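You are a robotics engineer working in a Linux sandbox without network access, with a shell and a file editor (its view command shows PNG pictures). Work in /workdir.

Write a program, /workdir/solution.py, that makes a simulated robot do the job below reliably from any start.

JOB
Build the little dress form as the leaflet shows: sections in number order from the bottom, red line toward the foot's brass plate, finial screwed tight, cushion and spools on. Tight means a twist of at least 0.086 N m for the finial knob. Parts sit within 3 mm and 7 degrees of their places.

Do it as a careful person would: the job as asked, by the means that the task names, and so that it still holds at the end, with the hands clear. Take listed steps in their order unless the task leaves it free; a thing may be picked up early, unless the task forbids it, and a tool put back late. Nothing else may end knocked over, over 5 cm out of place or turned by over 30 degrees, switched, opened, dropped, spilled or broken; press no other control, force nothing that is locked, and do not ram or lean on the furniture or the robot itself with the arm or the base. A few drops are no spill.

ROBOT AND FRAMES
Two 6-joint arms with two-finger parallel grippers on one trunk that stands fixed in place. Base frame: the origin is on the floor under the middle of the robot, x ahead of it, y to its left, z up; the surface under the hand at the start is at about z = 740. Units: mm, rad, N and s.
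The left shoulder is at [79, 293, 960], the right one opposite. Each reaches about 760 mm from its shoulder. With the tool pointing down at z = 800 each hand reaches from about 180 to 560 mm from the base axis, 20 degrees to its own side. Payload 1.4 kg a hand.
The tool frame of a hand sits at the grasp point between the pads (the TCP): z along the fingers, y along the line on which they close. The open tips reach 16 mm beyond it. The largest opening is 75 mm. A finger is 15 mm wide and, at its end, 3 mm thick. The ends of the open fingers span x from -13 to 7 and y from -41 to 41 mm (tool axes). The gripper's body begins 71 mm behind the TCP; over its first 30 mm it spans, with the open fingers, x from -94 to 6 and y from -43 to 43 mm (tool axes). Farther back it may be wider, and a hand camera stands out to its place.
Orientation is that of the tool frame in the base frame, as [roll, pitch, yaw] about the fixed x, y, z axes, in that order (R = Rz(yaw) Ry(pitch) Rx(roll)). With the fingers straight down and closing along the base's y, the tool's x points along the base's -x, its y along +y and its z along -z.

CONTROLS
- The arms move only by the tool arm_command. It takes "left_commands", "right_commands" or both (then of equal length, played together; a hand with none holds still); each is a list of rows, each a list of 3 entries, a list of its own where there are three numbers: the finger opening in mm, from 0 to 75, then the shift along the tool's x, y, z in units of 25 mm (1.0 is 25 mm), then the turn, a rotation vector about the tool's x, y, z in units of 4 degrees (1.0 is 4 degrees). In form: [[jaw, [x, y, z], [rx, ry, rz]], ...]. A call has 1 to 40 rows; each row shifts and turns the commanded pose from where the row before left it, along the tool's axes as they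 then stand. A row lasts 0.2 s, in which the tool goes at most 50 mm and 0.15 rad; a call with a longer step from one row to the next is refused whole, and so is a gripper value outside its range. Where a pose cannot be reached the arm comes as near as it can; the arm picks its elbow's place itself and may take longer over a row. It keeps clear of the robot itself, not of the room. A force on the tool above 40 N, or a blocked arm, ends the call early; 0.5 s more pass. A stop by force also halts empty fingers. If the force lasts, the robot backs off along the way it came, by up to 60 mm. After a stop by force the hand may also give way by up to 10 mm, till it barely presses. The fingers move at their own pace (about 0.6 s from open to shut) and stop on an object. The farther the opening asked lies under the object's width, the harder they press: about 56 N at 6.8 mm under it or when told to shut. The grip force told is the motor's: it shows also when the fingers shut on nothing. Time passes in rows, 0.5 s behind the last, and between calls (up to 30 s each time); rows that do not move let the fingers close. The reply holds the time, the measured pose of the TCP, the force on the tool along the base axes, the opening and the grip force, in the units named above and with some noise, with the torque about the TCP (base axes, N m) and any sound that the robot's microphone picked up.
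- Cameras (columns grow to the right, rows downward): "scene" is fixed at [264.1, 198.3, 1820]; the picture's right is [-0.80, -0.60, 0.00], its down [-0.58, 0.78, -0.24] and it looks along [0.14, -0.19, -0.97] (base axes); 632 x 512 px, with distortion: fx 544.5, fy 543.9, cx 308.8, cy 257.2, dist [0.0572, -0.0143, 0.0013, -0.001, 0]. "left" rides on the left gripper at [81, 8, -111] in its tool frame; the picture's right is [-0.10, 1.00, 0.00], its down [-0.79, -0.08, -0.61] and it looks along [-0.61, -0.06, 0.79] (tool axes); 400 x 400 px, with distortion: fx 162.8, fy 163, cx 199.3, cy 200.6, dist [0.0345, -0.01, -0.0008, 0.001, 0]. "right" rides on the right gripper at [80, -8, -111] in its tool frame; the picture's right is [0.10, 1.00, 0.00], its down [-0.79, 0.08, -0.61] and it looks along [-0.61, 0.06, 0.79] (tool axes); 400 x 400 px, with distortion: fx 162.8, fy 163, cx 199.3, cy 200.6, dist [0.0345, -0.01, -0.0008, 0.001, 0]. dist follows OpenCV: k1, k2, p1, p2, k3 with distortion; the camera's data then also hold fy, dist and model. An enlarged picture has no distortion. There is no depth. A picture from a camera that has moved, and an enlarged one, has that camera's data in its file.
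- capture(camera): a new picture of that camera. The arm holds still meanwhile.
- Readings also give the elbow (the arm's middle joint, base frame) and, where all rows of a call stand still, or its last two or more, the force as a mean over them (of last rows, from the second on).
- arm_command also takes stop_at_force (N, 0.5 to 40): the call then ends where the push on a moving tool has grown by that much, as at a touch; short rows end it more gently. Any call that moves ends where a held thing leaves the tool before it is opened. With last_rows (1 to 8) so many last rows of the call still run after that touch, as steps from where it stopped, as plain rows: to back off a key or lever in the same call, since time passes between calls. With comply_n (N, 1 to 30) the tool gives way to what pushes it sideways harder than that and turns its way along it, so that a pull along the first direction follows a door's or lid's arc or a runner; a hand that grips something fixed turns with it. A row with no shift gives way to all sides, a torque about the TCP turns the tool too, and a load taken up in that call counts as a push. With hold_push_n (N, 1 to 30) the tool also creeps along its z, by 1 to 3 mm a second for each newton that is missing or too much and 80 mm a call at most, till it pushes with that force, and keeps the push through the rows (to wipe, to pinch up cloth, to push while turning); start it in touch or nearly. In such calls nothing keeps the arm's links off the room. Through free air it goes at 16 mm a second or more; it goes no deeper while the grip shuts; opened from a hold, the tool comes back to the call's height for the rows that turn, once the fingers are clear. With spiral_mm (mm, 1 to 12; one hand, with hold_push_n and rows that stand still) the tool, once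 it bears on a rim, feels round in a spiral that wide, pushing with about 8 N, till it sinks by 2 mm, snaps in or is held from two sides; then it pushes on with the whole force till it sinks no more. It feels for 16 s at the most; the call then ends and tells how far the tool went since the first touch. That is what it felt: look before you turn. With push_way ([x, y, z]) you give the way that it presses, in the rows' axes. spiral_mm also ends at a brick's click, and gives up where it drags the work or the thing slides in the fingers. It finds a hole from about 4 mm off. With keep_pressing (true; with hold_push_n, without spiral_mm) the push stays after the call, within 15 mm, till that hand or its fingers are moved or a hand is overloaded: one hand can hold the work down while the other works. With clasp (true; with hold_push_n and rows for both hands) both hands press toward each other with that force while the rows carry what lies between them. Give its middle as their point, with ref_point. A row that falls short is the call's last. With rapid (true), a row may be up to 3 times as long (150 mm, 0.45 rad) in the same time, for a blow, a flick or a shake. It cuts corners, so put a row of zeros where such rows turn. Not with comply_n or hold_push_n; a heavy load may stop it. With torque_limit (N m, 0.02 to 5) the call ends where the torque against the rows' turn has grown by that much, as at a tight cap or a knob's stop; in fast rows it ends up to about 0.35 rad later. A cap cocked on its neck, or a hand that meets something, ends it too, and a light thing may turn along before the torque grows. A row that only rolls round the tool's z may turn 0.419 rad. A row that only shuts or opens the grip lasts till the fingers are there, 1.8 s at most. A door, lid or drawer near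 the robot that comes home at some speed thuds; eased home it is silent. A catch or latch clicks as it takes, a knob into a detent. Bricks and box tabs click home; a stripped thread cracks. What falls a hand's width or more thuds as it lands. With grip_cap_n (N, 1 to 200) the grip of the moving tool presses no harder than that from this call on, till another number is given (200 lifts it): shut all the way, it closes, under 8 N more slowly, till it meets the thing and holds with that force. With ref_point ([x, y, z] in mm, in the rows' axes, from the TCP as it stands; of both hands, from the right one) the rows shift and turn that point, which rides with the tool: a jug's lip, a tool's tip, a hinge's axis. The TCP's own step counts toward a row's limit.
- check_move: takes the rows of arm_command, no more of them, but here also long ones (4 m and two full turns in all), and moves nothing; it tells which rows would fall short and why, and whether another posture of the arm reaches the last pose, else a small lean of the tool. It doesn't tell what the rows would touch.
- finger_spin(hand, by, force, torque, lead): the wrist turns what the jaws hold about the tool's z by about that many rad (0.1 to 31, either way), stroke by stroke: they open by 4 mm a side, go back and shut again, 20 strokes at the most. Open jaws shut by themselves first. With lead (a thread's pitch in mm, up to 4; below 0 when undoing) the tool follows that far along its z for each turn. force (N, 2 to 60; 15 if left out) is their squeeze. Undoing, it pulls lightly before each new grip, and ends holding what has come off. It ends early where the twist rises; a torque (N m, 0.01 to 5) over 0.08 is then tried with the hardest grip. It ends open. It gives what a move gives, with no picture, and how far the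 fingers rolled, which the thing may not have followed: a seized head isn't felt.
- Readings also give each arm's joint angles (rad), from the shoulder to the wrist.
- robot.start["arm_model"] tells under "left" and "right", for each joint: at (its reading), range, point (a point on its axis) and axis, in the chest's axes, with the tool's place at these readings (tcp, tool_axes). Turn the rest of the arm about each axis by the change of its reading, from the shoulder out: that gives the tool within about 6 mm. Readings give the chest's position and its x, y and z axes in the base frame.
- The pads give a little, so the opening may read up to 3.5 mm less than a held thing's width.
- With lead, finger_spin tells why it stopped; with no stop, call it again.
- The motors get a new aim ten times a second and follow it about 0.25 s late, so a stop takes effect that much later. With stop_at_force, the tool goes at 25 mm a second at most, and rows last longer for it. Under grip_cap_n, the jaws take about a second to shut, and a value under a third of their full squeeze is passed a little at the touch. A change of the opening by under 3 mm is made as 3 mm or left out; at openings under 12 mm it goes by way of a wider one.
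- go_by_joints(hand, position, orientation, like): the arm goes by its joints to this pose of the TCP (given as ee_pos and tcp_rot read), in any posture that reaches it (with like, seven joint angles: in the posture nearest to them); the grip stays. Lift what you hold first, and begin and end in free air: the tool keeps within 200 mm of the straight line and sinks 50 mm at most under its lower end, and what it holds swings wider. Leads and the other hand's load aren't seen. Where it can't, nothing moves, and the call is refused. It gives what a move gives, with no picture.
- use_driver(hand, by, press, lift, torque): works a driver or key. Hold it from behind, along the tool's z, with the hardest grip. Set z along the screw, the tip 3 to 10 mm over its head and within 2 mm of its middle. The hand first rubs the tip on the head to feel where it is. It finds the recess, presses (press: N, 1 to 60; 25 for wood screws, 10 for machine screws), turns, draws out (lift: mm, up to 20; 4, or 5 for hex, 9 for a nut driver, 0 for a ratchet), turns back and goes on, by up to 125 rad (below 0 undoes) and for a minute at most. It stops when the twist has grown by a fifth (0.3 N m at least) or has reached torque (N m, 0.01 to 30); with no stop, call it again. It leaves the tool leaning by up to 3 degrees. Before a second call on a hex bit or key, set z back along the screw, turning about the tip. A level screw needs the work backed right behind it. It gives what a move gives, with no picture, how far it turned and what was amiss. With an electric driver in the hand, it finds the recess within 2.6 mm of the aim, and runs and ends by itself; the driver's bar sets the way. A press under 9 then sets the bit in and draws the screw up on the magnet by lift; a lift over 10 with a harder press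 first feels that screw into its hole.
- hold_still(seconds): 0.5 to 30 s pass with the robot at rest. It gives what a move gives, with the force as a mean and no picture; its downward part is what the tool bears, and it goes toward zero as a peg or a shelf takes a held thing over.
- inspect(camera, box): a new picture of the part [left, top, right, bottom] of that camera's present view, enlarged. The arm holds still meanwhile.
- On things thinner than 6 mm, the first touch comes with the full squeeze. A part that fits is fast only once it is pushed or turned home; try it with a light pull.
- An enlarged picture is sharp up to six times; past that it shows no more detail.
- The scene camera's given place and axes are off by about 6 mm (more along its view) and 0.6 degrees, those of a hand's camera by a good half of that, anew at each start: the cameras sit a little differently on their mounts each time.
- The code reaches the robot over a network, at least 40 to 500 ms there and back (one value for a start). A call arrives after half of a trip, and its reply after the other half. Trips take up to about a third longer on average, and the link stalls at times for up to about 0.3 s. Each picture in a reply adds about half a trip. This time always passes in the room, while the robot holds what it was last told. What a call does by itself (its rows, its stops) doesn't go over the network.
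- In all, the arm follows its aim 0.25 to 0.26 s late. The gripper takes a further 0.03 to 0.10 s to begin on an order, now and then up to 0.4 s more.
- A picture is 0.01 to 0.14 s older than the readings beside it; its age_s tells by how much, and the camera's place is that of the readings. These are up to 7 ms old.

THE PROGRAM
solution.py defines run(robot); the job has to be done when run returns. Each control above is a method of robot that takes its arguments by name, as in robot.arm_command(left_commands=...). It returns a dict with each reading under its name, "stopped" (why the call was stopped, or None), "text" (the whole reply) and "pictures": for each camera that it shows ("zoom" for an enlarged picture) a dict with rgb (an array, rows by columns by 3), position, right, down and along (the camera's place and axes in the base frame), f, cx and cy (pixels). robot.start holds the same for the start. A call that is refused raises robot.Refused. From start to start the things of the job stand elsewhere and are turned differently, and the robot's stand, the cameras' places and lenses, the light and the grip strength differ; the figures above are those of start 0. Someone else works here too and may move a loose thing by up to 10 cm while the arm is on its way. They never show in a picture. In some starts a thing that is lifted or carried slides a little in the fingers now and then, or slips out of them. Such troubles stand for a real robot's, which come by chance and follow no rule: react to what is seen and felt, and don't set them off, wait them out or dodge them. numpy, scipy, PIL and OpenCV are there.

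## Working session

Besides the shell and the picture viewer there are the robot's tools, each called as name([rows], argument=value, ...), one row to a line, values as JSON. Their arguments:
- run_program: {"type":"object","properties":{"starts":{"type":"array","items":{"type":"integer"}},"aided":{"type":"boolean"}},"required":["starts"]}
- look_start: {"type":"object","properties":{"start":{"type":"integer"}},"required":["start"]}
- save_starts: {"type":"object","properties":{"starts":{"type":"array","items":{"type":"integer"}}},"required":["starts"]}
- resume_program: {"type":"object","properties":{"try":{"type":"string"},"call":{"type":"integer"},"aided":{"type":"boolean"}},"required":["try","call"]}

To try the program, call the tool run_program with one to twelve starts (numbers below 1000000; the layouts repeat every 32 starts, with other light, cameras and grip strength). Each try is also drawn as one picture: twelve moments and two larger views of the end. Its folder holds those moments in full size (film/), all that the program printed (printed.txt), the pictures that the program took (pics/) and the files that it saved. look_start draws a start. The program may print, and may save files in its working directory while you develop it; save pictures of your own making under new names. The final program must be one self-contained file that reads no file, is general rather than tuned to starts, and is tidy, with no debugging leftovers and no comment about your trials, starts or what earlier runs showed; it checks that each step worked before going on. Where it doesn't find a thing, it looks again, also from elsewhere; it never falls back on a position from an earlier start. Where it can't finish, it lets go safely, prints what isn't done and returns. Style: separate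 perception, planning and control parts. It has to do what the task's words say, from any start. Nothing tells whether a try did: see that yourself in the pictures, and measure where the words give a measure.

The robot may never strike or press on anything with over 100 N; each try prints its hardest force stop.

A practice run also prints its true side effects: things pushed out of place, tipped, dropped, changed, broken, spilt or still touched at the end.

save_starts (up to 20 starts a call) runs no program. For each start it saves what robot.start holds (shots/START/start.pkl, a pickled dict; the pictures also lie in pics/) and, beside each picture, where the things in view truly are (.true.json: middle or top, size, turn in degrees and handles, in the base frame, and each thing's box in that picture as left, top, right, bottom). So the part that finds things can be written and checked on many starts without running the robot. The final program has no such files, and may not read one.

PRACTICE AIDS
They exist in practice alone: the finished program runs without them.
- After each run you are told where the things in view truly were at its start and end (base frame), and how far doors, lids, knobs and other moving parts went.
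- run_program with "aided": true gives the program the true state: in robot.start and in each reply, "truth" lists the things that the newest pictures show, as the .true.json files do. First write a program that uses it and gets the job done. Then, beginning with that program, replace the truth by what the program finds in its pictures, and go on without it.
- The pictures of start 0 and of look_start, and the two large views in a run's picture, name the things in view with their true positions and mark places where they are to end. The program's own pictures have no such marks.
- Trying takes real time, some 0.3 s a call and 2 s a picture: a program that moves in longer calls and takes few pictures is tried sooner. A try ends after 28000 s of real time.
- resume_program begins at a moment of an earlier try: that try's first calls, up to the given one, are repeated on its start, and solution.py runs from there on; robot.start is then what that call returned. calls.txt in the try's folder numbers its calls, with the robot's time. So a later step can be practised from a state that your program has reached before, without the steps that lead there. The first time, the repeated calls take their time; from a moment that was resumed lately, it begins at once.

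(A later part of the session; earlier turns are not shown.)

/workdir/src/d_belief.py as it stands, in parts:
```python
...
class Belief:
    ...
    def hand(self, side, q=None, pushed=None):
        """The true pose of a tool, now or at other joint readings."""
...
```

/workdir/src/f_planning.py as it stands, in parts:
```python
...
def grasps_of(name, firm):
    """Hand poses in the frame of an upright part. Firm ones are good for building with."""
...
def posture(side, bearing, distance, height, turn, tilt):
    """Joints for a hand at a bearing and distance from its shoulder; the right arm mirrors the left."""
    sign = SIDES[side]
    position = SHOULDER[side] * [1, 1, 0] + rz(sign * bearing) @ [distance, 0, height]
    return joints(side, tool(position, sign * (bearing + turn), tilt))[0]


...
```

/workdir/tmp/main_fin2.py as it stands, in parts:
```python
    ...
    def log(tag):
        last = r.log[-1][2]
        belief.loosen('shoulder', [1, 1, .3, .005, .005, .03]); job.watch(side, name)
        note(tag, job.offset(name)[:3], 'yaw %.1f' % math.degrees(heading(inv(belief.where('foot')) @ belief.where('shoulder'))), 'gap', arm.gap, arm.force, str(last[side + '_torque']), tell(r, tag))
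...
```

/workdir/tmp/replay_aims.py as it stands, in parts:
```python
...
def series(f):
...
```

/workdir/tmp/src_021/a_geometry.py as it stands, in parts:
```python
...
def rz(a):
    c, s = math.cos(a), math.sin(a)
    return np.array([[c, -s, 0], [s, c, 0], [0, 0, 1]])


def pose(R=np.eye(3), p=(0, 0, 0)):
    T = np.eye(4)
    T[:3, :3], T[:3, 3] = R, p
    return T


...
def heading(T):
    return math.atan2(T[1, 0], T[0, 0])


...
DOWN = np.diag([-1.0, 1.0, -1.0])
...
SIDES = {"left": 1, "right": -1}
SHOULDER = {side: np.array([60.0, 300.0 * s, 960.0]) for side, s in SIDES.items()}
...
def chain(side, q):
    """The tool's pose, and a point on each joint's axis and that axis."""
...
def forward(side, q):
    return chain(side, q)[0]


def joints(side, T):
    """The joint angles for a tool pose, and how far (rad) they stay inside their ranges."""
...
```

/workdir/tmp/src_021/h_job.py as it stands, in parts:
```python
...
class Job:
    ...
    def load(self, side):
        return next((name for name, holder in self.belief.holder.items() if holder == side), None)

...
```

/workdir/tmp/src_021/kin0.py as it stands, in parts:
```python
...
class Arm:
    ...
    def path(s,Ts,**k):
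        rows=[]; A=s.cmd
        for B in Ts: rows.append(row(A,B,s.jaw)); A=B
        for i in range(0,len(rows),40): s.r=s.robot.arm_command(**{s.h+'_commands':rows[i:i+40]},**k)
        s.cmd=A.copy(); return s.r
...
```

View /workdir/start0/pics/000_scene.png

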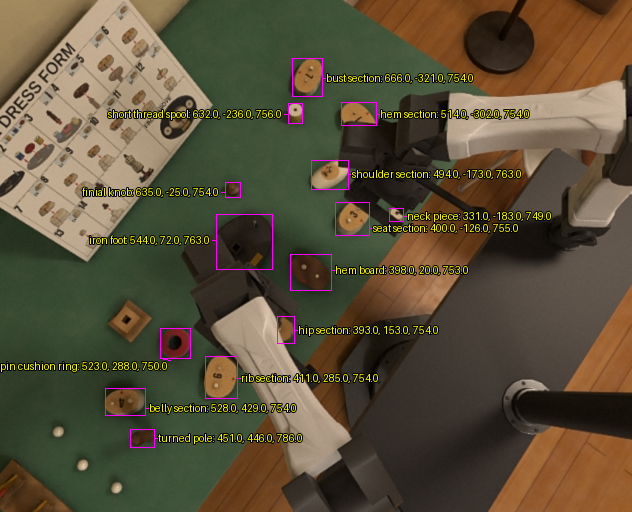

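```bash
cd /workdir; ls runs/021_start0 runs/021_start0/film | head -40; cat runs/021_start0/log.txt | grep -v measure | cut -c1-230 | tail -40
```

```text
runs/021_start0:
calls.txt
film
film.png
log.pkl
log.txt
log_marks.pkl
pics
printed.txt
solution.py

runs/021_start0/film:
00_1310s.png
01_1380s.png
02_1380s.png
03_1454s.png
04_1454s.png
05_1532s.png
06_1532s.png
07_1613s.png
08_1613s.png
09_1698s.png
10_1698s.png
11_1775s.png
[c776 p3 t1703] back [-0.3 -0.4  0.4] yaw -15.6 gap 44.30 [1.3 0.4 0.7] [0.01, -0.02, -0.02] TRUTH -90 . -96 -97 -98 -100 -101 -102 -103 -104 -105 -114 149 rel -106 [[357, -17, 763], [356, -19, 1022], [357, -19, 1052]] 
[c778 p4 t1705] shut [0.  0.  0.6] yaw -15.5 gap 26.70 [1.  0.8 0.5] [-0.03, 0.01, -0.01] TRUTH -90 . -96 -97 -98 -100 -101 -102 -103 -104 -105 -114 149 rel -106 [[357, -17, 763], [356, -19, 1022], [357, -19, 1052]] 
[c780 p5 t1710] turn [ 0.2 -0.   0.4] yaw -15.4 gap 26.70 [-0.8 -2.   0.6] [0.07, -0.04, 0.06] TRUTH -90 . -96 -97 -99 -100 -101 -102 -103 -105 -106 -114 63 rel 169 [[357, -17, 763], [356, -18, 1022], [357, -18, 1052]] 
[c784 p6 t1719] back [-0.2  0.3  0.4] yaw -15.4 gap 43.70 [1.3 0.3 0.6] [-0.03, 0.04, 0.0] TRUTH -90 . -96 -97 -98 -100 -101 -102 -103 -104 -105 -114 64 rel 169 [[357, -17, 763], [356, -19, 1022], [357, -19, 1051]] 
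[c786 p7 t1721] shut [-0.1  0.2  0.4] yaw -15.5 gap 26.60 [0.9 0.4 1.1] [0.0, -0.01, 0.01] TRUTH -90 . -96 -97 -98 -100 -101 -102 -103 -104 -105 -114 64 rel 169 [[357, -17, 763], [355, -19, 1022], [356, -19, 1051]] 
[c788 p8 t1726] turn [0.1 0.2 0.1] yaw -15.5 gap 26.60 [-0.5 -2.3  0.1] [0.02, 0.01, 0.07] TRUTH -90 . -96 -98 -99 -100 -101 -102 -104 -105 -106 -114 -22 rel 84 [[357, -17, 763], [356, -17, 1022], [358, -17, 1052]] 
[c792 p9 t1735] back [0.1 0.1 0. ] yaw -15.4 gap 43.60 [0.5 0.6 0.1] [0.01, -0.01, 0.01] TRUTH -90 . -96 -97 -98 -100 -101 -102 -103 -104 -105 -114 -21 rel 84 [[357, -17, 763], [356, -19, 1022], [357, -19, 1051]] 
[c794 p10 t1737] shut [-0.2  0.   0.1] yaw -15.0 gap 26.30 [-0.3 -0.2 -0.1] [0.01, -0.04, -0.01] TRUTH -90 . -96 -97 -98 -99 -101 -102 -103 -104 -105 -113 -21 rel 84 [[357, -17, 763], [356, -19, 1022], [357, -19, 1051]] 
[c796 p11 t1739] az 11 [-0.2 -0.1  0.1] yaw -15.3 gap 26.30 [3.  0.7 2.7] [-0.02, 0.01, 0.01] TRUTH -90 . -96 -97 -98 -100 -101 -102 -103 -104 -106 -114 -33 rel 73 [[357, -17, 763], [355, -21, 1023], [356, -21, 1053]] 
[c798 p12 t1740] az 23 [ 1.   0.3 -0.5] yaw -16.5 gap 26.30 [0.6 0.8 0.3] [0.01, 0.02, 0.04] TRUTH -90 . -96 -97 -99 -100 -101 -102 -103 -105 -106 -115 -44 rel 62 [[357, -17, 763], [355, -20, 1023], [356, -20, 1053]] 
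[c800 p13 t1742] az 26 [ 0.   0.2 -0.1] yaw -16.0 gap 26.30 [2.6 1.8 1. ] [0.0, 0.02, 0.04] TRUTH -90 . -96 -97 -99 -100 -101 -102 -104 -105 -106 -115 -47 rel 59 [[357, -17, 763], [354, -21, 1023], [355, -21, 1053]] 
[c802 p14 t1743] az 29 [ 0.1  0.1 -0.1] yaw -16.3 gap 26.30 [ 1.8  0.5 -0.9] [0.02, -0.02, 0.08] TRUTH -90 . -96 -98 -99 -100 -101 -103 -104 -105 -106 -115 -50 rel 56 [[357, -17, 763], [354, -21, 1023], [355, -21, 1053]] 
[c804 p15 t1745] az 32 [ 1.5  1.  -1.1] yaw -17.9 gap 26.30 [ 1.1 -0.7 -1.3] [0.01, -0.01, 0.02] TRUTH -90 . -97 -98 -99 -100 -102 -103 -104 -106 -107 -116 -53 rel 54 [[357, -17, 763], [354, -20, 1023], [355, -20, 1052]] 
[c806 p16 t1747] az 34 [ 1.6  1.2 -0.9] yaw -18.3 gap 26.30 [1.7 0.  0.2] [-0.03, 0.0, 0.03] TRUTH -90 . -97 -98 -99 -101 -102 -103 -105 -106 -108 -117 -55 rel 53 [[357, -17, 763], [354, -20, 1023], [356, -20, 1053]] 
[c808 p17 t1748] az 37 [ 1.6  1.3 -1.1] yaw -19.5 gap 26.30 [0.4 1.2 0.4] [0.0, 0.05, 0.12] TRUTH -90 . -97 -98 -100 -101 -103 -104 -106 -107 -108 -118 -58 rel 50 [[357, -17, 763], [354, -20, 1023], [355, -20, 1053]] 
[c810 p18 t1750] az 40 [ 1.6  1.3 -1. ] yaw -20.3 gap 26.30 [2.5 1.3 1.7] [-0.01, 0.05, 0.06] TRUTH -90 . -98 -99 -100 -102 -103 -105 -106 -108 -110 -119 -61 rel 49 [[357, -17, 763], [354, -20, 1023], [355, -20, 1053]] 
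[c812 p19 t1752] az 43 [ 1.6  1.2 -1. ] yaw -21.4 gap 26.30 [-0.1 -0.7 -1.8] [0.0, -0.04, 0.1] TRUTH -90 . -98 -99 -101 -102 -104 -106 -107 -109 -110 -120 -64 rel 46 [[357, -17, 763], [354, -20, 1023], [355, -20, 1053]] 
[c814 p20 t1753] az 46 [ 1.8  1.2 -1.2] yaw -22.6 gap 26.30 [ 0.1 -0.1 -0.8] [0.02, -0.01, 0.07] TRUTH -90 . -98 -100 -101 -103 -105 -107 -108 -110 -112 -121 -67 rel 45 [[357, -17, 763], [354, -20, 1023], [355, -20, 1053]] 
[c816 p21 t1755] az 49 [ 1.8  1.2 -1.1] yaw -23.9 gap 26.30 [-0.4 -2.2  0.6] [0.01, 0.03, 0.12] TRUTH -90 . -99 -100 -102 -104 -105 -107 -109 -111 -113 -122 -70 rel 43 [[357, -17, 763], [354, -19, 1024], [355, -20, 1053]] 
[c818 p22 t1757] az 52 [ 1.7  1.2 -1.1] yaw -24.9 gap 26.30 [-1.  -0.9  0. ] [0.01, 0.0, 0.14] TRUTH -90 . -99 -101 -102 -104 -106 -108 -110 -112 -114 -123 -72 rel 42 [[357, -17, 763], [354, -19, 1023], [355, -19, 1053]] 
[c820 p23 t1758] az 54 [ 1.5  1.1 -1. ] yaw -25.5 gap 26.30 [-0.7 -1.1 -0.1] [0.02, -0.01, 0.11] TRUTH -90 . -100 -101 -103 -105 -107 -109 -111 -113 -115 -124 -75 rel 40 [[357, -17, 763], [354, -18, 1023], [355, -18, 1053]] 
[c822 p24 t1760] az 57 [ 1.4  0.8 -0.9] yaw -26.4 gap 26.30 [-1.8 -2.8  0.1] [-0.01, -0.04, 0.19] TRUTH -90 . -100 -102 -103 -105 -107 -110 -112 -114 -116 -125 -78 rel 38 [[357, -17, 763], [355, -18, 1023], [356, -18, 1053]] 
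[c824 p25 t1761] az 60 [ 1.2  0.7 -0.9] yaw -27.5 gap 26.30 [-0.8 -0.9  0. ] [0.02, -0.03, 0.18] TRUTH -90 . -100 -102 -104 -106 -108 -110 -113 -115 -117 -126 -80 rel 37 [[357, -17, 763], [355, -17, 1023], [356, -18, 1053]] 
[c826 p26 t1763] az 63 [ 1.   0.5 -0.8] yaw -28.6 gap 26.30 [-0.1 -1.2 -0.1] [-0.04, -0.02, 0.18] TRUTH -90 . -101 -103 -105 -107 -109 -111 -113 -116 -118 -127 -83 rel 35 [[357, -17, 763], [355, -17, 1023], [356, -18, 1053]] 
[c828 p27 t1765] az 66 [ 1.1  0.7 -0.8] yaw -29.7 gap 26.30 [-0.4 -0.3 -0.1] [0.01, 0.0, 0.2] TRUTH -90 . -101 -103 -105 -107 -109 -112 -114 -116 -119 -128 -86 rel 33 [[357, -17, 763], [355, -17, 1023], [356, -17, 1053]] 
[c830 p28 t1766] az 69 [ 1.3  0.8 -0.9] yaw -31.5 gap 26.30 [ 0.6 -1.3 -0.3] [0.05, -0.01, 0.22] TRUTH -90 . -103 -104 -107 -109 -111 -114 -116 -118 -120 -130 -89 rel 31 [[357, -17, 763], [355, -17, 1023], [356, -17, 1053]] 
[c832 p29 t1768] az 72 [ 1.3  0.7 -0.9] yaw -32.5 gap 26.30 [-1.3 -3.7 -0.5] [0.0, -0.02, 0.23] TRUTH -90 . -103 -105 -107 -109 -112 -114 -117 -119 -121 -131 -92 rel 29 [[357, -17, 763], [355, -17, 1023], [356, -17, 1052]] 
[c834 p30 t1769] az 74 [ 0.   0.1 -0.2] yaw -32.1 gap 26.30 [-0.5 -1.6 -0.2] [0.05, -0.01, 0.23] TRUTH -90 . -103 -105 -108 -110 -112 -115 -118 -120 -122 -132 -95 rel 27 [[357, -17, 763], [354, -17, 1023], [355, -17, 1052]] 
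[c836 p31 t1771] az 77 [-0.  -0.  -0.1] yaw -32.9 gap 26.30 [0.4 0.7 0.9] [-0.06, -0.02, 0.22] TRUTH -90 . -104 -106 -108 -110 -113 -116 -118 -121 -123 -133 -97 rel 26 [[357, -17, 763], [354, -17, 1023], [355, -17, 1052]] 
[c838 p32 t1773] az 80 [-0.2 -0.1  0. ] yaw -33.8 gap 26.30 [ 0.3 -1.7 -0.2] [0.02, -0.04, 0.27] TRUTH -90 . -104 -106 -109 -111 -114 -116 -119 -122 -124 -134 -100 rel 24 [[357, -17, 763], [353, -17, 1023], [354, -17, 1053]] 
[c840 p33 t1774] open [ 2.5 -1.  -1.7] yaw -33.7 gap 44.30 [ 0.4 -0.8  0.1] [-0.02, 0.02, 0.02] TRUTH -90 . -88 -88 -86 -88 -89 -89 -90 -91 -91 -101 -67 rel 24 [[357, -17, 763], [356, -19, 1022], [357, -19, 1051]] 
[c840 p33 t1774] cpu 1.60 
```

```bash
cd /workdir; cat tmp/replay_aims.py; grep -n "gripped foot\|lifted foot\|settle\|^.*down \[" runs/015_start*/log.txt runs/014_start0/log.txt | grep -B1 -A5 "gripped foot" | cut -c1-200 | head -70
```

```text
import sys,pickle,numpy as np
sys.path.insert(0,'src')
from a_geometry import *
def rj(r,side):
    q = np.delete(r[f"{side}_joint angles"], 2) - np.array([0, 0, 1, 1, 1, 0]) * math.pi / 2
    return q * [-1, 1, 1, 1, -1, -1] if side == "left" else q
def series(f):
    L=pickle.load(open(f,'rb')); C={}; out=[]
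    for i,(n,k,r) in enumerate(L):
        if n=='go_by_joints':
            s=k['hand']; C[s]=pose(Rotation.from_euler('xyz',k['orientation']).as_matrix(),k['position'])
            out.append((i,s,joints(s,C[s])[0],rj(r,s),0,r))
        if n=='arm_command':
            for s in SIDES:
                if s+'_commands' in k and s in C:
                    for row in k[s+'_commands']: C[s]=C[s]@nudge(np.r_[np.array(row[1])*25,np.array(row[2])*math.radians(4)])
                    out.append((i,s,joints(s,C[s])[0],rj(r,s),len(k[s+'_commands']),r))
    return out
if __name__=='__main__':
    np.set_printoptions(precision=0,suppress=True,linewidth=200,formatter={'float':'{:5.0f}'.format})
    last={}
    for i,s,a,q,n,r in series(sys.argv[1]):
        if s in last and i>=int(sys.argv[2]) and i<=int(sys.argv[3]): print(i,s[0],'%2d'%n,'daim',(a-last[s][0])*1e3,'dq',(q-last[s][1])*1e3,'lag',(a-q)*1e3)
        last[s]=(a,q)
runs/015_start0/log.txt:168:[c115 p66 t174] settle [-0.8  0.3  0.5] 
runs/015_start0/log.txt:169:[c116 p66 t175] gripped foot gap 19.90 width 20.00 force [ 0.2 -0.4 -0.2] moved [-1.2 -0.3  0.2] 
runs/015_start1/log.txt:128:[c68 p48 t77] settle [-0.2  1.7 -0.2] 
runs/015_start4/log.txt:105:[c71 p51 t66] settle [1.1 0.2 0.3] 
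runs/015_start4/log.txt:108:[c74 p52 t72] settle [-1.2 -1.9  1.6] 
runs/015_start4/log.txt:109:[c75 p52 t76] settle [-0.6  0.4 -1.8] 
runs/015_start4/log.txt:114:[c82 p55 t90] settle [-0.1 -0.4  0.2] 
--
runs/015_start6/log.txt:158:[c106 p59 t179] settle [-0.7 -1.8  0.3] 
runs/015_start6/log.txt:159:[c107 p59 t180] gripped foot gap 20.10 width 20.00 force [ 1.6 -0.9 -0.3] moved [-0.3 -1.8  0.4] 
runs/015_start6/log.txt:161:[c109 p60 t182] lifted foot gap 20.10 force [  2.2  -0.7 -10.4] slid [-0.4 -0.1  0.2  0.4  0.2 -0.1] 
runs/015_start6/log.txt:165:[c113 p62 t190] settle [  1.2 -12.9   7.3] 
runs/015_start6/log.txt:166:[c114 p62 t195] settle [  1.4 -12.4   7. ] 
runs/015_start6/log.txt:167:[c115 p62 t200] settle [ 6.5 -3.2  8.3] 
runs/015_start6/log.txt:168:[c118 p62 t203] down [ 5.6 -2.4 -1.4] [-2.8  4.3  4.2] 
--
runs/014_start0/log.txt:154:[c113 p59 t199] settle [ 0.4 -2.   0.1] [ 0.2  0.6 -5.6  1.6  0.2  0.3] 
runs/014_start0/log.txt:155:[c114 p59 t201] gripped foot gap 19.90 width 20.00 force [-2.5  1.3  0.5] moved [ 1.4 -1.6  1.4] 
runs/014_start0/log.txt:157:[c116 p60 t202] lifted foot gap 19.90 force [ 0.9 -1.4 -8.1] True slid [-0.2  1.5  1.   0.3 -0.1  0.7] 
runs/014_start0/log.txt:158:[c118 p60 t211] settle [  0.7 -10.7   6.8] [ -7.   -5.3 -12.3  -6.2   6.   10.7] 
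runs/014_start0/log.txt:159:[c119 p60 t215] settle [-0.3 -9.7  6. ] [-12.5 -12.5 -14.8 -14.5  14.7  10.9] 
runs/014_start0/log.txt:160:[c120 p60 t217] down [-0.2 -9.2 -3.8] [0.4 5.8 3. ] 
runs/014_start0/log.txt:169:[c126 p62 t237] settle [-6.8 10.4 -6.8] [-3.9 -6.5 -7.9 -5.5  4.9  1.3] 
```

```bash
cd /workdir; cat > tmp/sagfit.py <<'E'
import sys; sys.path.insert(0,'tmp'); sys.path.insert(0,'src')
from replay_aims import *
np.set_printoptions(precision=1,suppress=True,linewidth=200)
import glob
for f in sorted(glob.glob('runs/01[45]_start*/log.pkl')):
    for i,s,a,q,n,r in series(f):
        F=np.array(r[s+'_force'])
        if 18.5<r[s+'_finger_gap']<21 and r[s+'_grasp_force']>20 :
            T,P,A=chain(s,q); tau=np.array([A[j]@np.cross(T[:3,3]-P[j],[0,0,-1.0]) for j in range(6)])/1000
            print(f[5:15],i,s[0],n,'z',T[2,3].round(),'F',F,'arm/N',(tau*100).round(1),'lag',(q-a)*1e3)
E
python3 tmp/sagfit.py
```

```text
014_start0 114 l 3 z 772.0 F [-2.5  1.3  0.5] arm/N [ 0.  51.  28.4  4.7  0.8  0.1] lag [ 0.5  0.4  7.5 -0.3  2.3 -0. ]
014_start0 115 l 4 z 776.0 F [ 0.9 -1.4 -8.1] arm/N [ 0.  50.8 28.3  4.4  0.8  0.1] lag [  1.9  46.   39.8 -50.9   8.3  -4.3]
014_start0 117 l 13 z 778.0 F [ 4.  -1.6 -7.2] arm/N [ 0.  41.3 23.9  2.6  1.6 -0. ] lag [ 13.6  55.3   9.8  -5.5  -7.8 -15.3]
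014_start0 118 l 20 z 776.0 F [ 1.1  2.6 -3.4] arm/N [ 0.  41.3 23.8  2.8  1.5  0. ] lag [ 11.9   9.3  16.8  11.4  -9.8 -17.6]
014_start0 119 l 19 z 777.0 F [ 1.8  1.8 -1.9] arm/N [ 0.  41.4 23.9  2.9  1.6 -0. ] lag [ 16.1  17.2  16.5  20.  -20.5 -11. ]
014_start0 120 l 4 z 776.0 F [0.4 5.8 3. ] arm/N [ 0.  41.4 24.   2.9  1.6 -0. ] lag [ 26.3 -13.1   3.1  66.6 -34.7 -10.7]
015_start0 116 l 3 z 773.0 F [ 0.2 -0.4 -0.2] arm/N [ 0.  51.4 28.7  4.8  0.9  0.1] lag [ 0.5  4.9  0.8  3.3 -3.9  3.6]
015_start0 117 l 5 z 777.0 F [ 1.1  0.  -7.7] arm/N [ 0.  51.  28.4  4.4  0.8  0. ] lag [ -0.8  59.   39.  -58.4  -7.6  10. ]
015_start6 107 l 3 z 772.0 F [ 1.6 -0.9 -0.3] arm/N [ 0.  46.8 25.8  3.  -1.6  0. ] lag [-1.2  6.3  3.9 -0.8 -2.5 -1.9]
015_start6 108 l 5 z 778.0 F [  2.2  -0.7 -10.4] arm/N [ 0.  46.1 25.3  2.1 -1.6  0.2] lag [ -0.2  64.2  30.8 -36.6 -13.9  -1.7]
015_start6 110 l 7 z 779.0 F [ 3.6 -1.6 -8.2] arm/N [ 0.  38.  22.7  2.7 -1.1  0.1] lag [ 10.   56.8  13.8 -18.  -27.4  -5.4]
015_start6 113 l 20 z 776.0 F [-0.3  3.9 -2.7] arm/N [ 0.  37.9 22.6  2.7 -1.3  0.1] lag [ 12.5  14.   13.7  14.2 -19.9  -0.4]
015_start6 114 l 19 z 777.0 F [ 1.3  3.3 -4.1] arm/N [ 0.  38.  22.6  2.6 -1.2  0.1] lag [ 14.8  20.9  14.1  28.2 -36.8  -2.9]
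015_start6 115 l 19 z 775.0 F [ 1.   0.9 -5.3] arm/N [ 0.  38.3 22.7  2.9 -1.5  0.1] lag [  7.1  31.9  17.4  22.5 -31.2  -1.7]
015_start6 116 l 4 z 775.0 F [-1.7  3.8  2.3] arm/N [ 0.  38.3 22.8  3.  -1.6  0.1] lag [  0.6   1.5   6.6  61.7 -35.6   0.1]
015_start6 117 l 2 z 774.0 F [-3.   4.2  3.4] arm/N [ 0.  38.2 22.7  2.9 -1.7  0.2] lag [  0.2  -5.3   5.7  68.1 -27.5   1.2]
015_start6 118 l 2 z 774.0 F [-2.8  4.3  4.2] arm/N [ 0.  38.3 22.7  3.  -1.7  0.1] lag [  0.3 -11.4   4.   73.  -21.1   1.9]
```

```bash
cd /workdir; cat > tmp/sagfit.py <<'E'
import sys; sys.path.insert(0,'tmp'); sys.path.insert(0,'src')
from replay_aims import *
np.set_printoptions(precision=2,suppress=True,linewidth=200)
import glob
for f in sorted(glob.glob('runs/01[45]_start*/log.pkl')):
    for i,s,a,q,n,r in series(f):
        F=np.array(r[s+'_force'])
        if 18.5<r[s+'_finger_gap']<21 and r[s+'_grasp_force']>20 :
            T,P,A=chain(s,q); 
            t=[t for t in r.get('truth',[]) if 'foot' in t['name']]
            print(f[5:15],i,s[0],n,T[:3,3].round(),'F',F,'M',r[s+'_torque'],'zaxis',T[:3,2],'cmd',forward(s,a)[:3,3].round(), forward(s,a)[:3,2], t and (t[0]['centre'],t[0].get('size'),t[0].get('yaw')))
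E
python3 tmp/sagfit.py; python3 - <<'E'
import json
d=json.load(open('/workdir/shots/0/pics/000_scene.true.json'))
print([t for t in (d if isinstance(d,list) else d['things']) if 'foot' in t['name']])
E
sed -n 150,175p runs/014_start0/log.txt | cut -c1-200
```

```text
014_start0 114 l 3 [538.  69. 772.] F [-2.5  1.3  0.5] M [-0.11, -0.2, 0.01] zaxis [ 0.38 -0.   -0.92] cmd [540.  68. 774.] [ 0.39 -0.   -0.92] ([544.0, 72.0, 763.0], [174.0, 116.0, 46.0], -90.0)
014_start0 115 l 4 [535.  69. 776.] F [ 0.9 -1.4 -8.1] M [-0.16, -0.14, 0.0] zaxis [ 0.37  0.   -0.93] cmd [542.  66. 808.] [ 0.4  -0.   -0.91] ([541.0, 73.0, 764.0], [174.0, 116.0, 46.0], -90.0)
014_start0 117 l 13 [348. -24. 778.] F [ 4.  -1.6 -7.2] M [-0.3, -0.14, 0.23] zaxis [ 0.36  0.03 -0.93] cmd [350. -37. 804.] [ 0.39 -0.02 -0.92] ([356.0, -17.0, 766.0], [174.0, 116.0, 46.0], -89.0)
014_start0 118 l 20 [348. -24. 776.] F [ 1.1  2.6 -3.4] M [-0.49, -0.1, 0.14] zaxis [ 0.36  0.02 -0.93] cmd [349. -36. 784.] [ 0.38 -0.02 -0.93] ([356.0, -17.0, 765.0], [174.0, 116.0, 46.0], -89.0)
014_start0 119 l 19 [348. -25. 777.] F [ 1.8  1.8 -1.9] M [-0.54, -0.12, 0.11] zaxis [ 0.37  0.02 -0.93] cmd [349. -42. 788.] [ 0.38 -0.04 -0.92] ([357.0, -17.0, 766.0], [174.0, 116.0, 46.0], -90.0)
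014_start0 120 l 4 [348. -25. 776.] F [0.4 5.8 3. ] M [-0.8, -0.17, 0.09] zaxis [ 0.37  0.02 -0.93] cmd [344. -48. 773.] [ 0.37 -0.06 -0.93] ([357.0, -17.0, 766.0], [174.0, 116.0, 46.0], -90.0)
015_start0 116 l 3 [541.  68. 773.] F [ 0.2 -0.4 -0.2] M [0.09, -0.03, 0.04] zaxis [ 0.39  0.   -0.92] cmd [542.  66. 776.] [ 0.39 -0.   -0.92] ([544.0, 72.0, 763.0], [174.0, 116.0, 46.0], -90.0)
015_start0 117 l 5 [537.  69. 777.] F [ 1.1  0.  -7.7] M [-0.08, -0.28, -0.01] zaxis [ 0.37  0.01 -0.93] cmd [543.  64. 815.] [ 0.4  -0.02 -0.91] ([540.0, 73.0, 764.0], [174.0, 116.0, 46.0], -90.0)
015_start6 107 l 3 [480.  52. 772.] F [ 1.6 -0.9 -0.3] M [0.03, 0.19, -0.04] zaxis [ 0.06 -0.36 -0.93] cmd [482.  51. 776.] [ 0.07 -0.37 -0.93] ([484.0, 47.0, 763.0], [174.0, 116.0, 46.0], -82.0)
015_start6 108 l 5 [474.  54. 778.] F [  2.2  -0.7 -10.4] M [-0.09, -0.13, 0.04] zaxis [ 0.04 -0.35 -0.94] cmd [483.  47. 815.] [ 0.08 -0.39 -0.92] ([477.0, 51.0, 765.0], [174.0, 116.0, 46.0], -82.0)
015_start6 110 l 7 [339.  13. 779.] F [ 3.6 -1.6 -8.2] M [-0.21, -0.02, 0.13] zaxis [ 0.01 -0.33 -0.94] cmd [341.  -0. 804.] [ 0.02 -0.39 -0.92] ([343.0, 11.0, 767.0], [174.0, 116.0, 46.0], -88.0)
015_start6 113 l 20 [338.  13. 776.] F [-0.3  3.9 -2.7] M [-0.42, -0.11, 0.07] zaxis [ 0.   -0.34 -0.94] cmd [340.  -1. 786.] [ 0.01 -0.38 -0.92] ([343.0, 11.0, 766.0], [174.0, 116.0, 46.0], -89.0)
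015_start6 114 l 19 [338.  13. 777.] F [ 1.3  3.3 -4.1] M [-0.34, -0.15, 0.06] zaxis [ 0.   -0.34 -0.94] cmd [341.  -7. 790.] [ 0.01 -0.4  -0.92] ([343.0, 10.0, 766.0], [174.0, 116.0, 46.0], -89.0)
015_start6 115 l 19 [335.   5. 775.] F [ 1.   0.9 -5.3] M [-0.2, -0.15, 0.06] zaxis [-0.01 -0.36 -0.93] cmd [341. -13. 793.] [ 0.01 -0.42 -0.91] ([339.0, 3.0, 765.0], [174.0, 116.0, 46.0], -90.0)
015_start6 116 l 4 [336.   5. 775.] F [-1.7  3.8  2.3] M [-0.41, -0.46, 0.09] zaxis [-0.01 -0.36 -0.93] cmd [344. -11. 780.] [ 0.01 -0.43 -0.9 ] ([339.0, 3.0, 764.0], [174.0, 116.0, 46.0], -90.0)
015_start6 117 l 2 [335.   6. 774.] F [-3.   4.2  3.4] M [-0.47, -0.48, 0.07] zaxis [-0.01 -0.36 -0.93] cmd [344. -10. 776.] [ 0.01 -0.42 -0.91] ([339.0, 3.0, 764.0], [174.0, 116.0, 46.0], -90.0)
015_start6 118 l 2 [335.   5. 774.] F [-2.8  4.3  4.2] M [-0.48, -0.51, 0.05] zaxis [-0.01 -0.37 -0.93] cmd [345.  -9. 774.] [ 0.02 -0.42 -0.91] ([339.0, 3.0, 764.0], [174.0, 116.0, 46.0], -90.0)
[{'name': 'iron foot', 'centre': [544.0, 72.0, 763.0], 'size': [174.0, 116.0, 46.0], 'yaw': -90.0, 'tilt': 0, 'foot_top_z': [740.0, 786.0], 'box': [216, 214, 272, 269]}]
[c109 p59 t185] settle [-0.1  0.2 -0.1] [ 0.1 -4.7 -3.5  1.1  0.  -0.1] 
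[c110 p59 t186] at [ 1.9 -0.4 -1.6] 
[c111 p59 t191] settle [-3.   2.2 -4.3] [ 0.8 -3.1  3.2  0.1  0.9  0.9] 
[c112 p59 t195] settle [ 1.6 -0.6  0.7] [ 1.2 -1.  -2.8  2.   1.   0.7] 
[c113 p59 t199] settle [ 0.4 -2.   0.1] [ 0.2  0.6 -5.6  1.6  0.2  0.3] 
[c114 p59 t201] gripped foot gap 19.90 width 20.00 force [-2.5  1.3  0.5] moved [ 1.4 -1.6  1.4] 
[c116 p60 t202] measure foot q=0.54 n=180 px=0.48 True 6.56  chi=2
[c116 p60 t202] lifted foot gap 19.90 force [ 0.9 -1.4 -8.1] True slid [-0.2  1.5  1.   0.3 -0.1  0.7] 
[c118 p60 t211] settle [  0.7 -10.7   6.8] [ -7.   -5.3 -12.3  -6.2   6.   10.7] 
[c119 p60 t215] settle [-0.3 -9.7  6. ] [-12.5 -12.5 -14.8 -14.5  14.7  10.9] 
[c120 p60 t217] down [-0.2 -9.2 -3.8] [0.4 5.8 3. ] 
[c123 p61 t220] measure foot q=0.69 n=246 px=0.49 True 5.50  chi=2
[c123 p61 t220] ===== layout 
[c123 p61 t220] plan neck True left 4.26 
[c123 p61 t220] plan section 5 True right 2.79 
[c123 p61 t220] plan section 3 True right 3.27 
[c123 p61 t220] plan section 2 True None inf 
[c123 p61 t220] plan section 2 False left 6.49 
[c125 p62 t231] measure section 2 q=0.90 n=359 px=0.27 True 3.08  chi=1
[c126 p62 t237] settle [-6.8 10.4 -6.8] [-3.9 -6.5 -7.9 -5.5  4.9  1.3] 
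[c127 p62 t241] settle [-2.7  2.8 -2. ] [-2.  -6.  -3.4 -4.4  1.7 -0.4] 
[c128 p62 t246] settle [-3.2  1.  -2.8] [-1.6 -2.2 -3.1  0.4  0.3 -1.4] 
[c129 p62 t247] at [-0.8 -0.2 -1.2] 
[c130 p62 t249] gripped section 2 gap 6.60 width 7.73 force [0.3 0.  1.7] moved [-0.  -0.6  0.5] 
[c132 p63 t250] measure section 2 q=0.94 n=336 px=0.26 True 3.99  chi=1
[c132 p63 t250] lifted section 2 gap 6.60 force [-0.2  0.  -2.1] True slid [ 0.1  0.1  1.7  0.1  0.  -0.5] 
```

```bash
cd /workdir; cat > tmp/strokes.py <<'E'
import sys; sys.path.insert(0,'src')
from f_planning import *
np.set_printoptions(precision=2,suppress=True,linewidth=200)
for site in ((345,0),(345,-50),(360,50),(330,0)):
  for side in SIDES:
    out=[]
    for g in grasps_of('finial',True):
        if abs(heading(g.hand@pose(DOWN)))>1e-6: continue
        tilt=math.acos(-g.hand[2,2]); b=math.atan2(site[1]-SHOULDER[side][1],site[0]-60)
        az=np.arange(-1.5,1.51,0.05)
        ok=[min(joints(side,pose(rz(b+a),(*site,740+298+h))@g.hand)[1] for h in (0,14))>0.1 for a in az]
        if any(ok) and tilt<0.85: out.append('%.2f:[%.2f %.2f]%s'%(tilt,az[ok].min(),az[ok].max(),'' if ok[30] else '!'))
    print(site,side,*out)
for l in [(0.75,270,990,-0.3,0.0),(0.35,470,980,0.3,0.3),(0.3,260,990,-1.5,0.05)]:
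    q=posture('left',*l); print(l,q,joints('left',forward('left',q))[1], forward('left',q)[:3,3])
E
python3 tmp/strokes.py; cat tmp/cover.py | head -40
```

```text
(345, 0) left 0.38:[-0.20 0.20] 0.48:[-0.70 0.70] 0.58:[-0.90 0.90] 0.68:[-1.00 1.00] 0.76:[-1.05 1.05] 0.82:[-1.10 1.10]
(345, 0) right 0.38:[-0.20 0.20] 0.48:[-0.70 0.70] 0.58:[-0.90 0.90] 0.68:[-1.00 1.00] 0.76:[-1.05 1.05] 0.82:[-1.10 1.10]
(345, -50) left 0.48:[-0.45 0.45] 0.58:[-0.75 0.75] 0.68:[-0.90 0.90] 0.76:[-1.00 1.00] 0.82:[-1.05 1.05]
(345, -50) right 0.38:[-0.55 0.55] 0.48:[-0.85 0.85] 0.58:[-0.95 0.95] 0.68:[-1.05 1.05] 0.76:[-1.10 1.10] 0.82:[-1.10 1.10]
(360, 50) left 0.38:[-0.45 0.45] 0.48:[-0.80 0.80] 0.58:[-0.95 0.95] 0.68:[-1.00 1.00] 0.76:[-1.05 1.05] 0.82:[-1.10 1.10]
(360, 50) right 0.48:[-0.35 0.35] 0.58:[-0.70 0.70] 0.68:[-0.90 0.90] 0.76:[-0.95 0.95] 0.82:[-1.00 1.00]
(330, 0) left 0.38:[-0.35 0.35] 0.48:[-0.75 0.75] 0.58:[-0.90 0.90] 0.68:[-1.00 1.00] 0.76:[-1.05 1.05] 0.82:[-1.10 1.10]
(330, 0) right 0.38:[-0.35 0.35] 0.48:[-0.75 0.75] 0.58:[-0.90 0.90] 0.68:[-1.00 1.00] 0.76:[-1.05 1.05] 0.82:[-1.10 1.10]
(0.75, 270, 990, -0.3, 0.0) [ 0.71  0.15  0.05 -0.2   0.    0.26] 0.167956404572321 [257.56 484.04 990.  ]
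(0.35, 470, 980, 0.3, 0.3) [ 0.35  0.75 -0.79 -0.25 -0.09 -0.29] 0.2127988890333801 [501.51 461.16 980.  ]
(0.3, 260, 990, -1.5, 0.05) [ 0.17 -0.03  0.24 -0.22  0.05  1.37] 0.1820410754571681 [308.39 376.84 990.  ]
import sys,pickle,glob,json; sys.path.insert(0,'/workdir/src')
from h_job import *
st=pickle.load(open('/workdir/shots/0/start.pkl','rb'))
def shown(side,lk):
    view=View.of(st['pictures'][side]); q=posture(side,*lk); cam=forward(side,q)@MOUNT[side]
    pts=carry(inv(cam),MAP_POINTS+UP*10); px=view.project(pts)
    sil=view.silhouette([(s,inv(MOUNT[side])) for s in PALM+finger_shapes(75)],4).astype(np.float32)
    ok=view.holds(px,2)&(pts[...,2]>30)&(sample(sil,px)<.5)&(cam[2,3]-TABLE>.5*norm(pts,axis=2))
    return cv2.blur(ok.astype(np.float32),(30,30))>.97
def margin(lk):
    s=1; p=SHOULDER['left']*[1,1,0]+rz(lk[0])@[lk[1],0,lk[2]]; return joints('left',tool(p,lk[0]+lk[3],lk[4]))[1],p.round()
L=list(LOOKOUTS); extra=eval(sys.argv[1]) if len(sys.argv)>1 else []
ims=[]
for lks in (L,extra):
    if not lks: continue
    n=sum(shown(s,l).astype(int) for s in SIDES for l in lks)
    im=np.array([[0,0,0],[0,0,255],[0,200,255],[0,200,0],[0,120,0]],np.uint8)[np.minimum(n,4)].copy()
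    for s in range(16):
        t=json.load(open(glob.glob('shots/%d/pics/*scene.true.json'%s)[0])); t=t if isinstance(t,list) else t.get('things',t)
        for x in t:
            if any(w in x['name'] for w in('section','spool','finial','neck','turned','foot','hem','cushion ring')): cv2.circle(im,(int((x['centre'][1]+800)/2.5),int((x['centre'][0]-100)/2.5)),2,(255,255,255),-1)
    cv2.rectangle(im,(int(130/2.5),40),(639,330),(255,0,0),1)
    ims.append(im[::-1,::-1])
for l in extra: print(l,margin(l))
cv2.imwrite('/workdir/tmp/o.png',np.hstack(ims))
```

```bash
cd /workdir; python3 tmp/cover.py "[(0.75,270,990,-0.3,0.0),(0.0,310,1000,0.0,0.05),(0.35,470,980,0.3,0.3),(0.35,400,980,-0.9,0.25),(0.3,260,990,-1.5,0.05),(0.0,450,1000,0.0,0.3),(-0.25,470,940,1.1,0.35),(-0.6,480,990,0.45,0.42),(-0.8,340,980,-0.6,0.1),(-0.8,400,950,-0.75,0.4)]"
```

```text
(0.75, 270, 990, -0.3, 0.0) (np.float64(0.167956404572321), array([258., 484., 990.]))
(0.0, 310, 1000, 0.0, 0.05) (np.float64(0.14395142286854187), array([ 370.,  300., 1000.]))
(0.35, 470, 980, 0.3, 0.3) (np.float64(0.21279888903337965), array([502., 461., 980.]))
(0.35, 400, 980, -0.9, 0.25) (np.float64(0.2466781452991981), array([436., 437., 980.]))
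(0.3, 260, 990, -1.5, 0.05) (np.float64(0.1820410754571681), array([308., 377., 990.]))
(0.0, 450, 1000, 0.0, 0.3) (np.float64(0.21554396572748039), array([ 510.,  300., 1000.]))
(-0.25, 470, 940, 1.1, 0.35) (np.float64(0.22912015468505556), array([515., 184., 940.]))
(-0.6, 480, 990, 0.45, 0.42) (np.float64(0.3383072965793309), array([456.,  29., 990.]))
(-0.8, 340, 980, -0.6, 0.1) (np.float64(0.23648162937108766), array([297.,  56., 980.]))
(-0.8, 400, 950, -0.75, 0.4) (np.float64(0.5608367787757402), array([339.,  13., 950.]))
```

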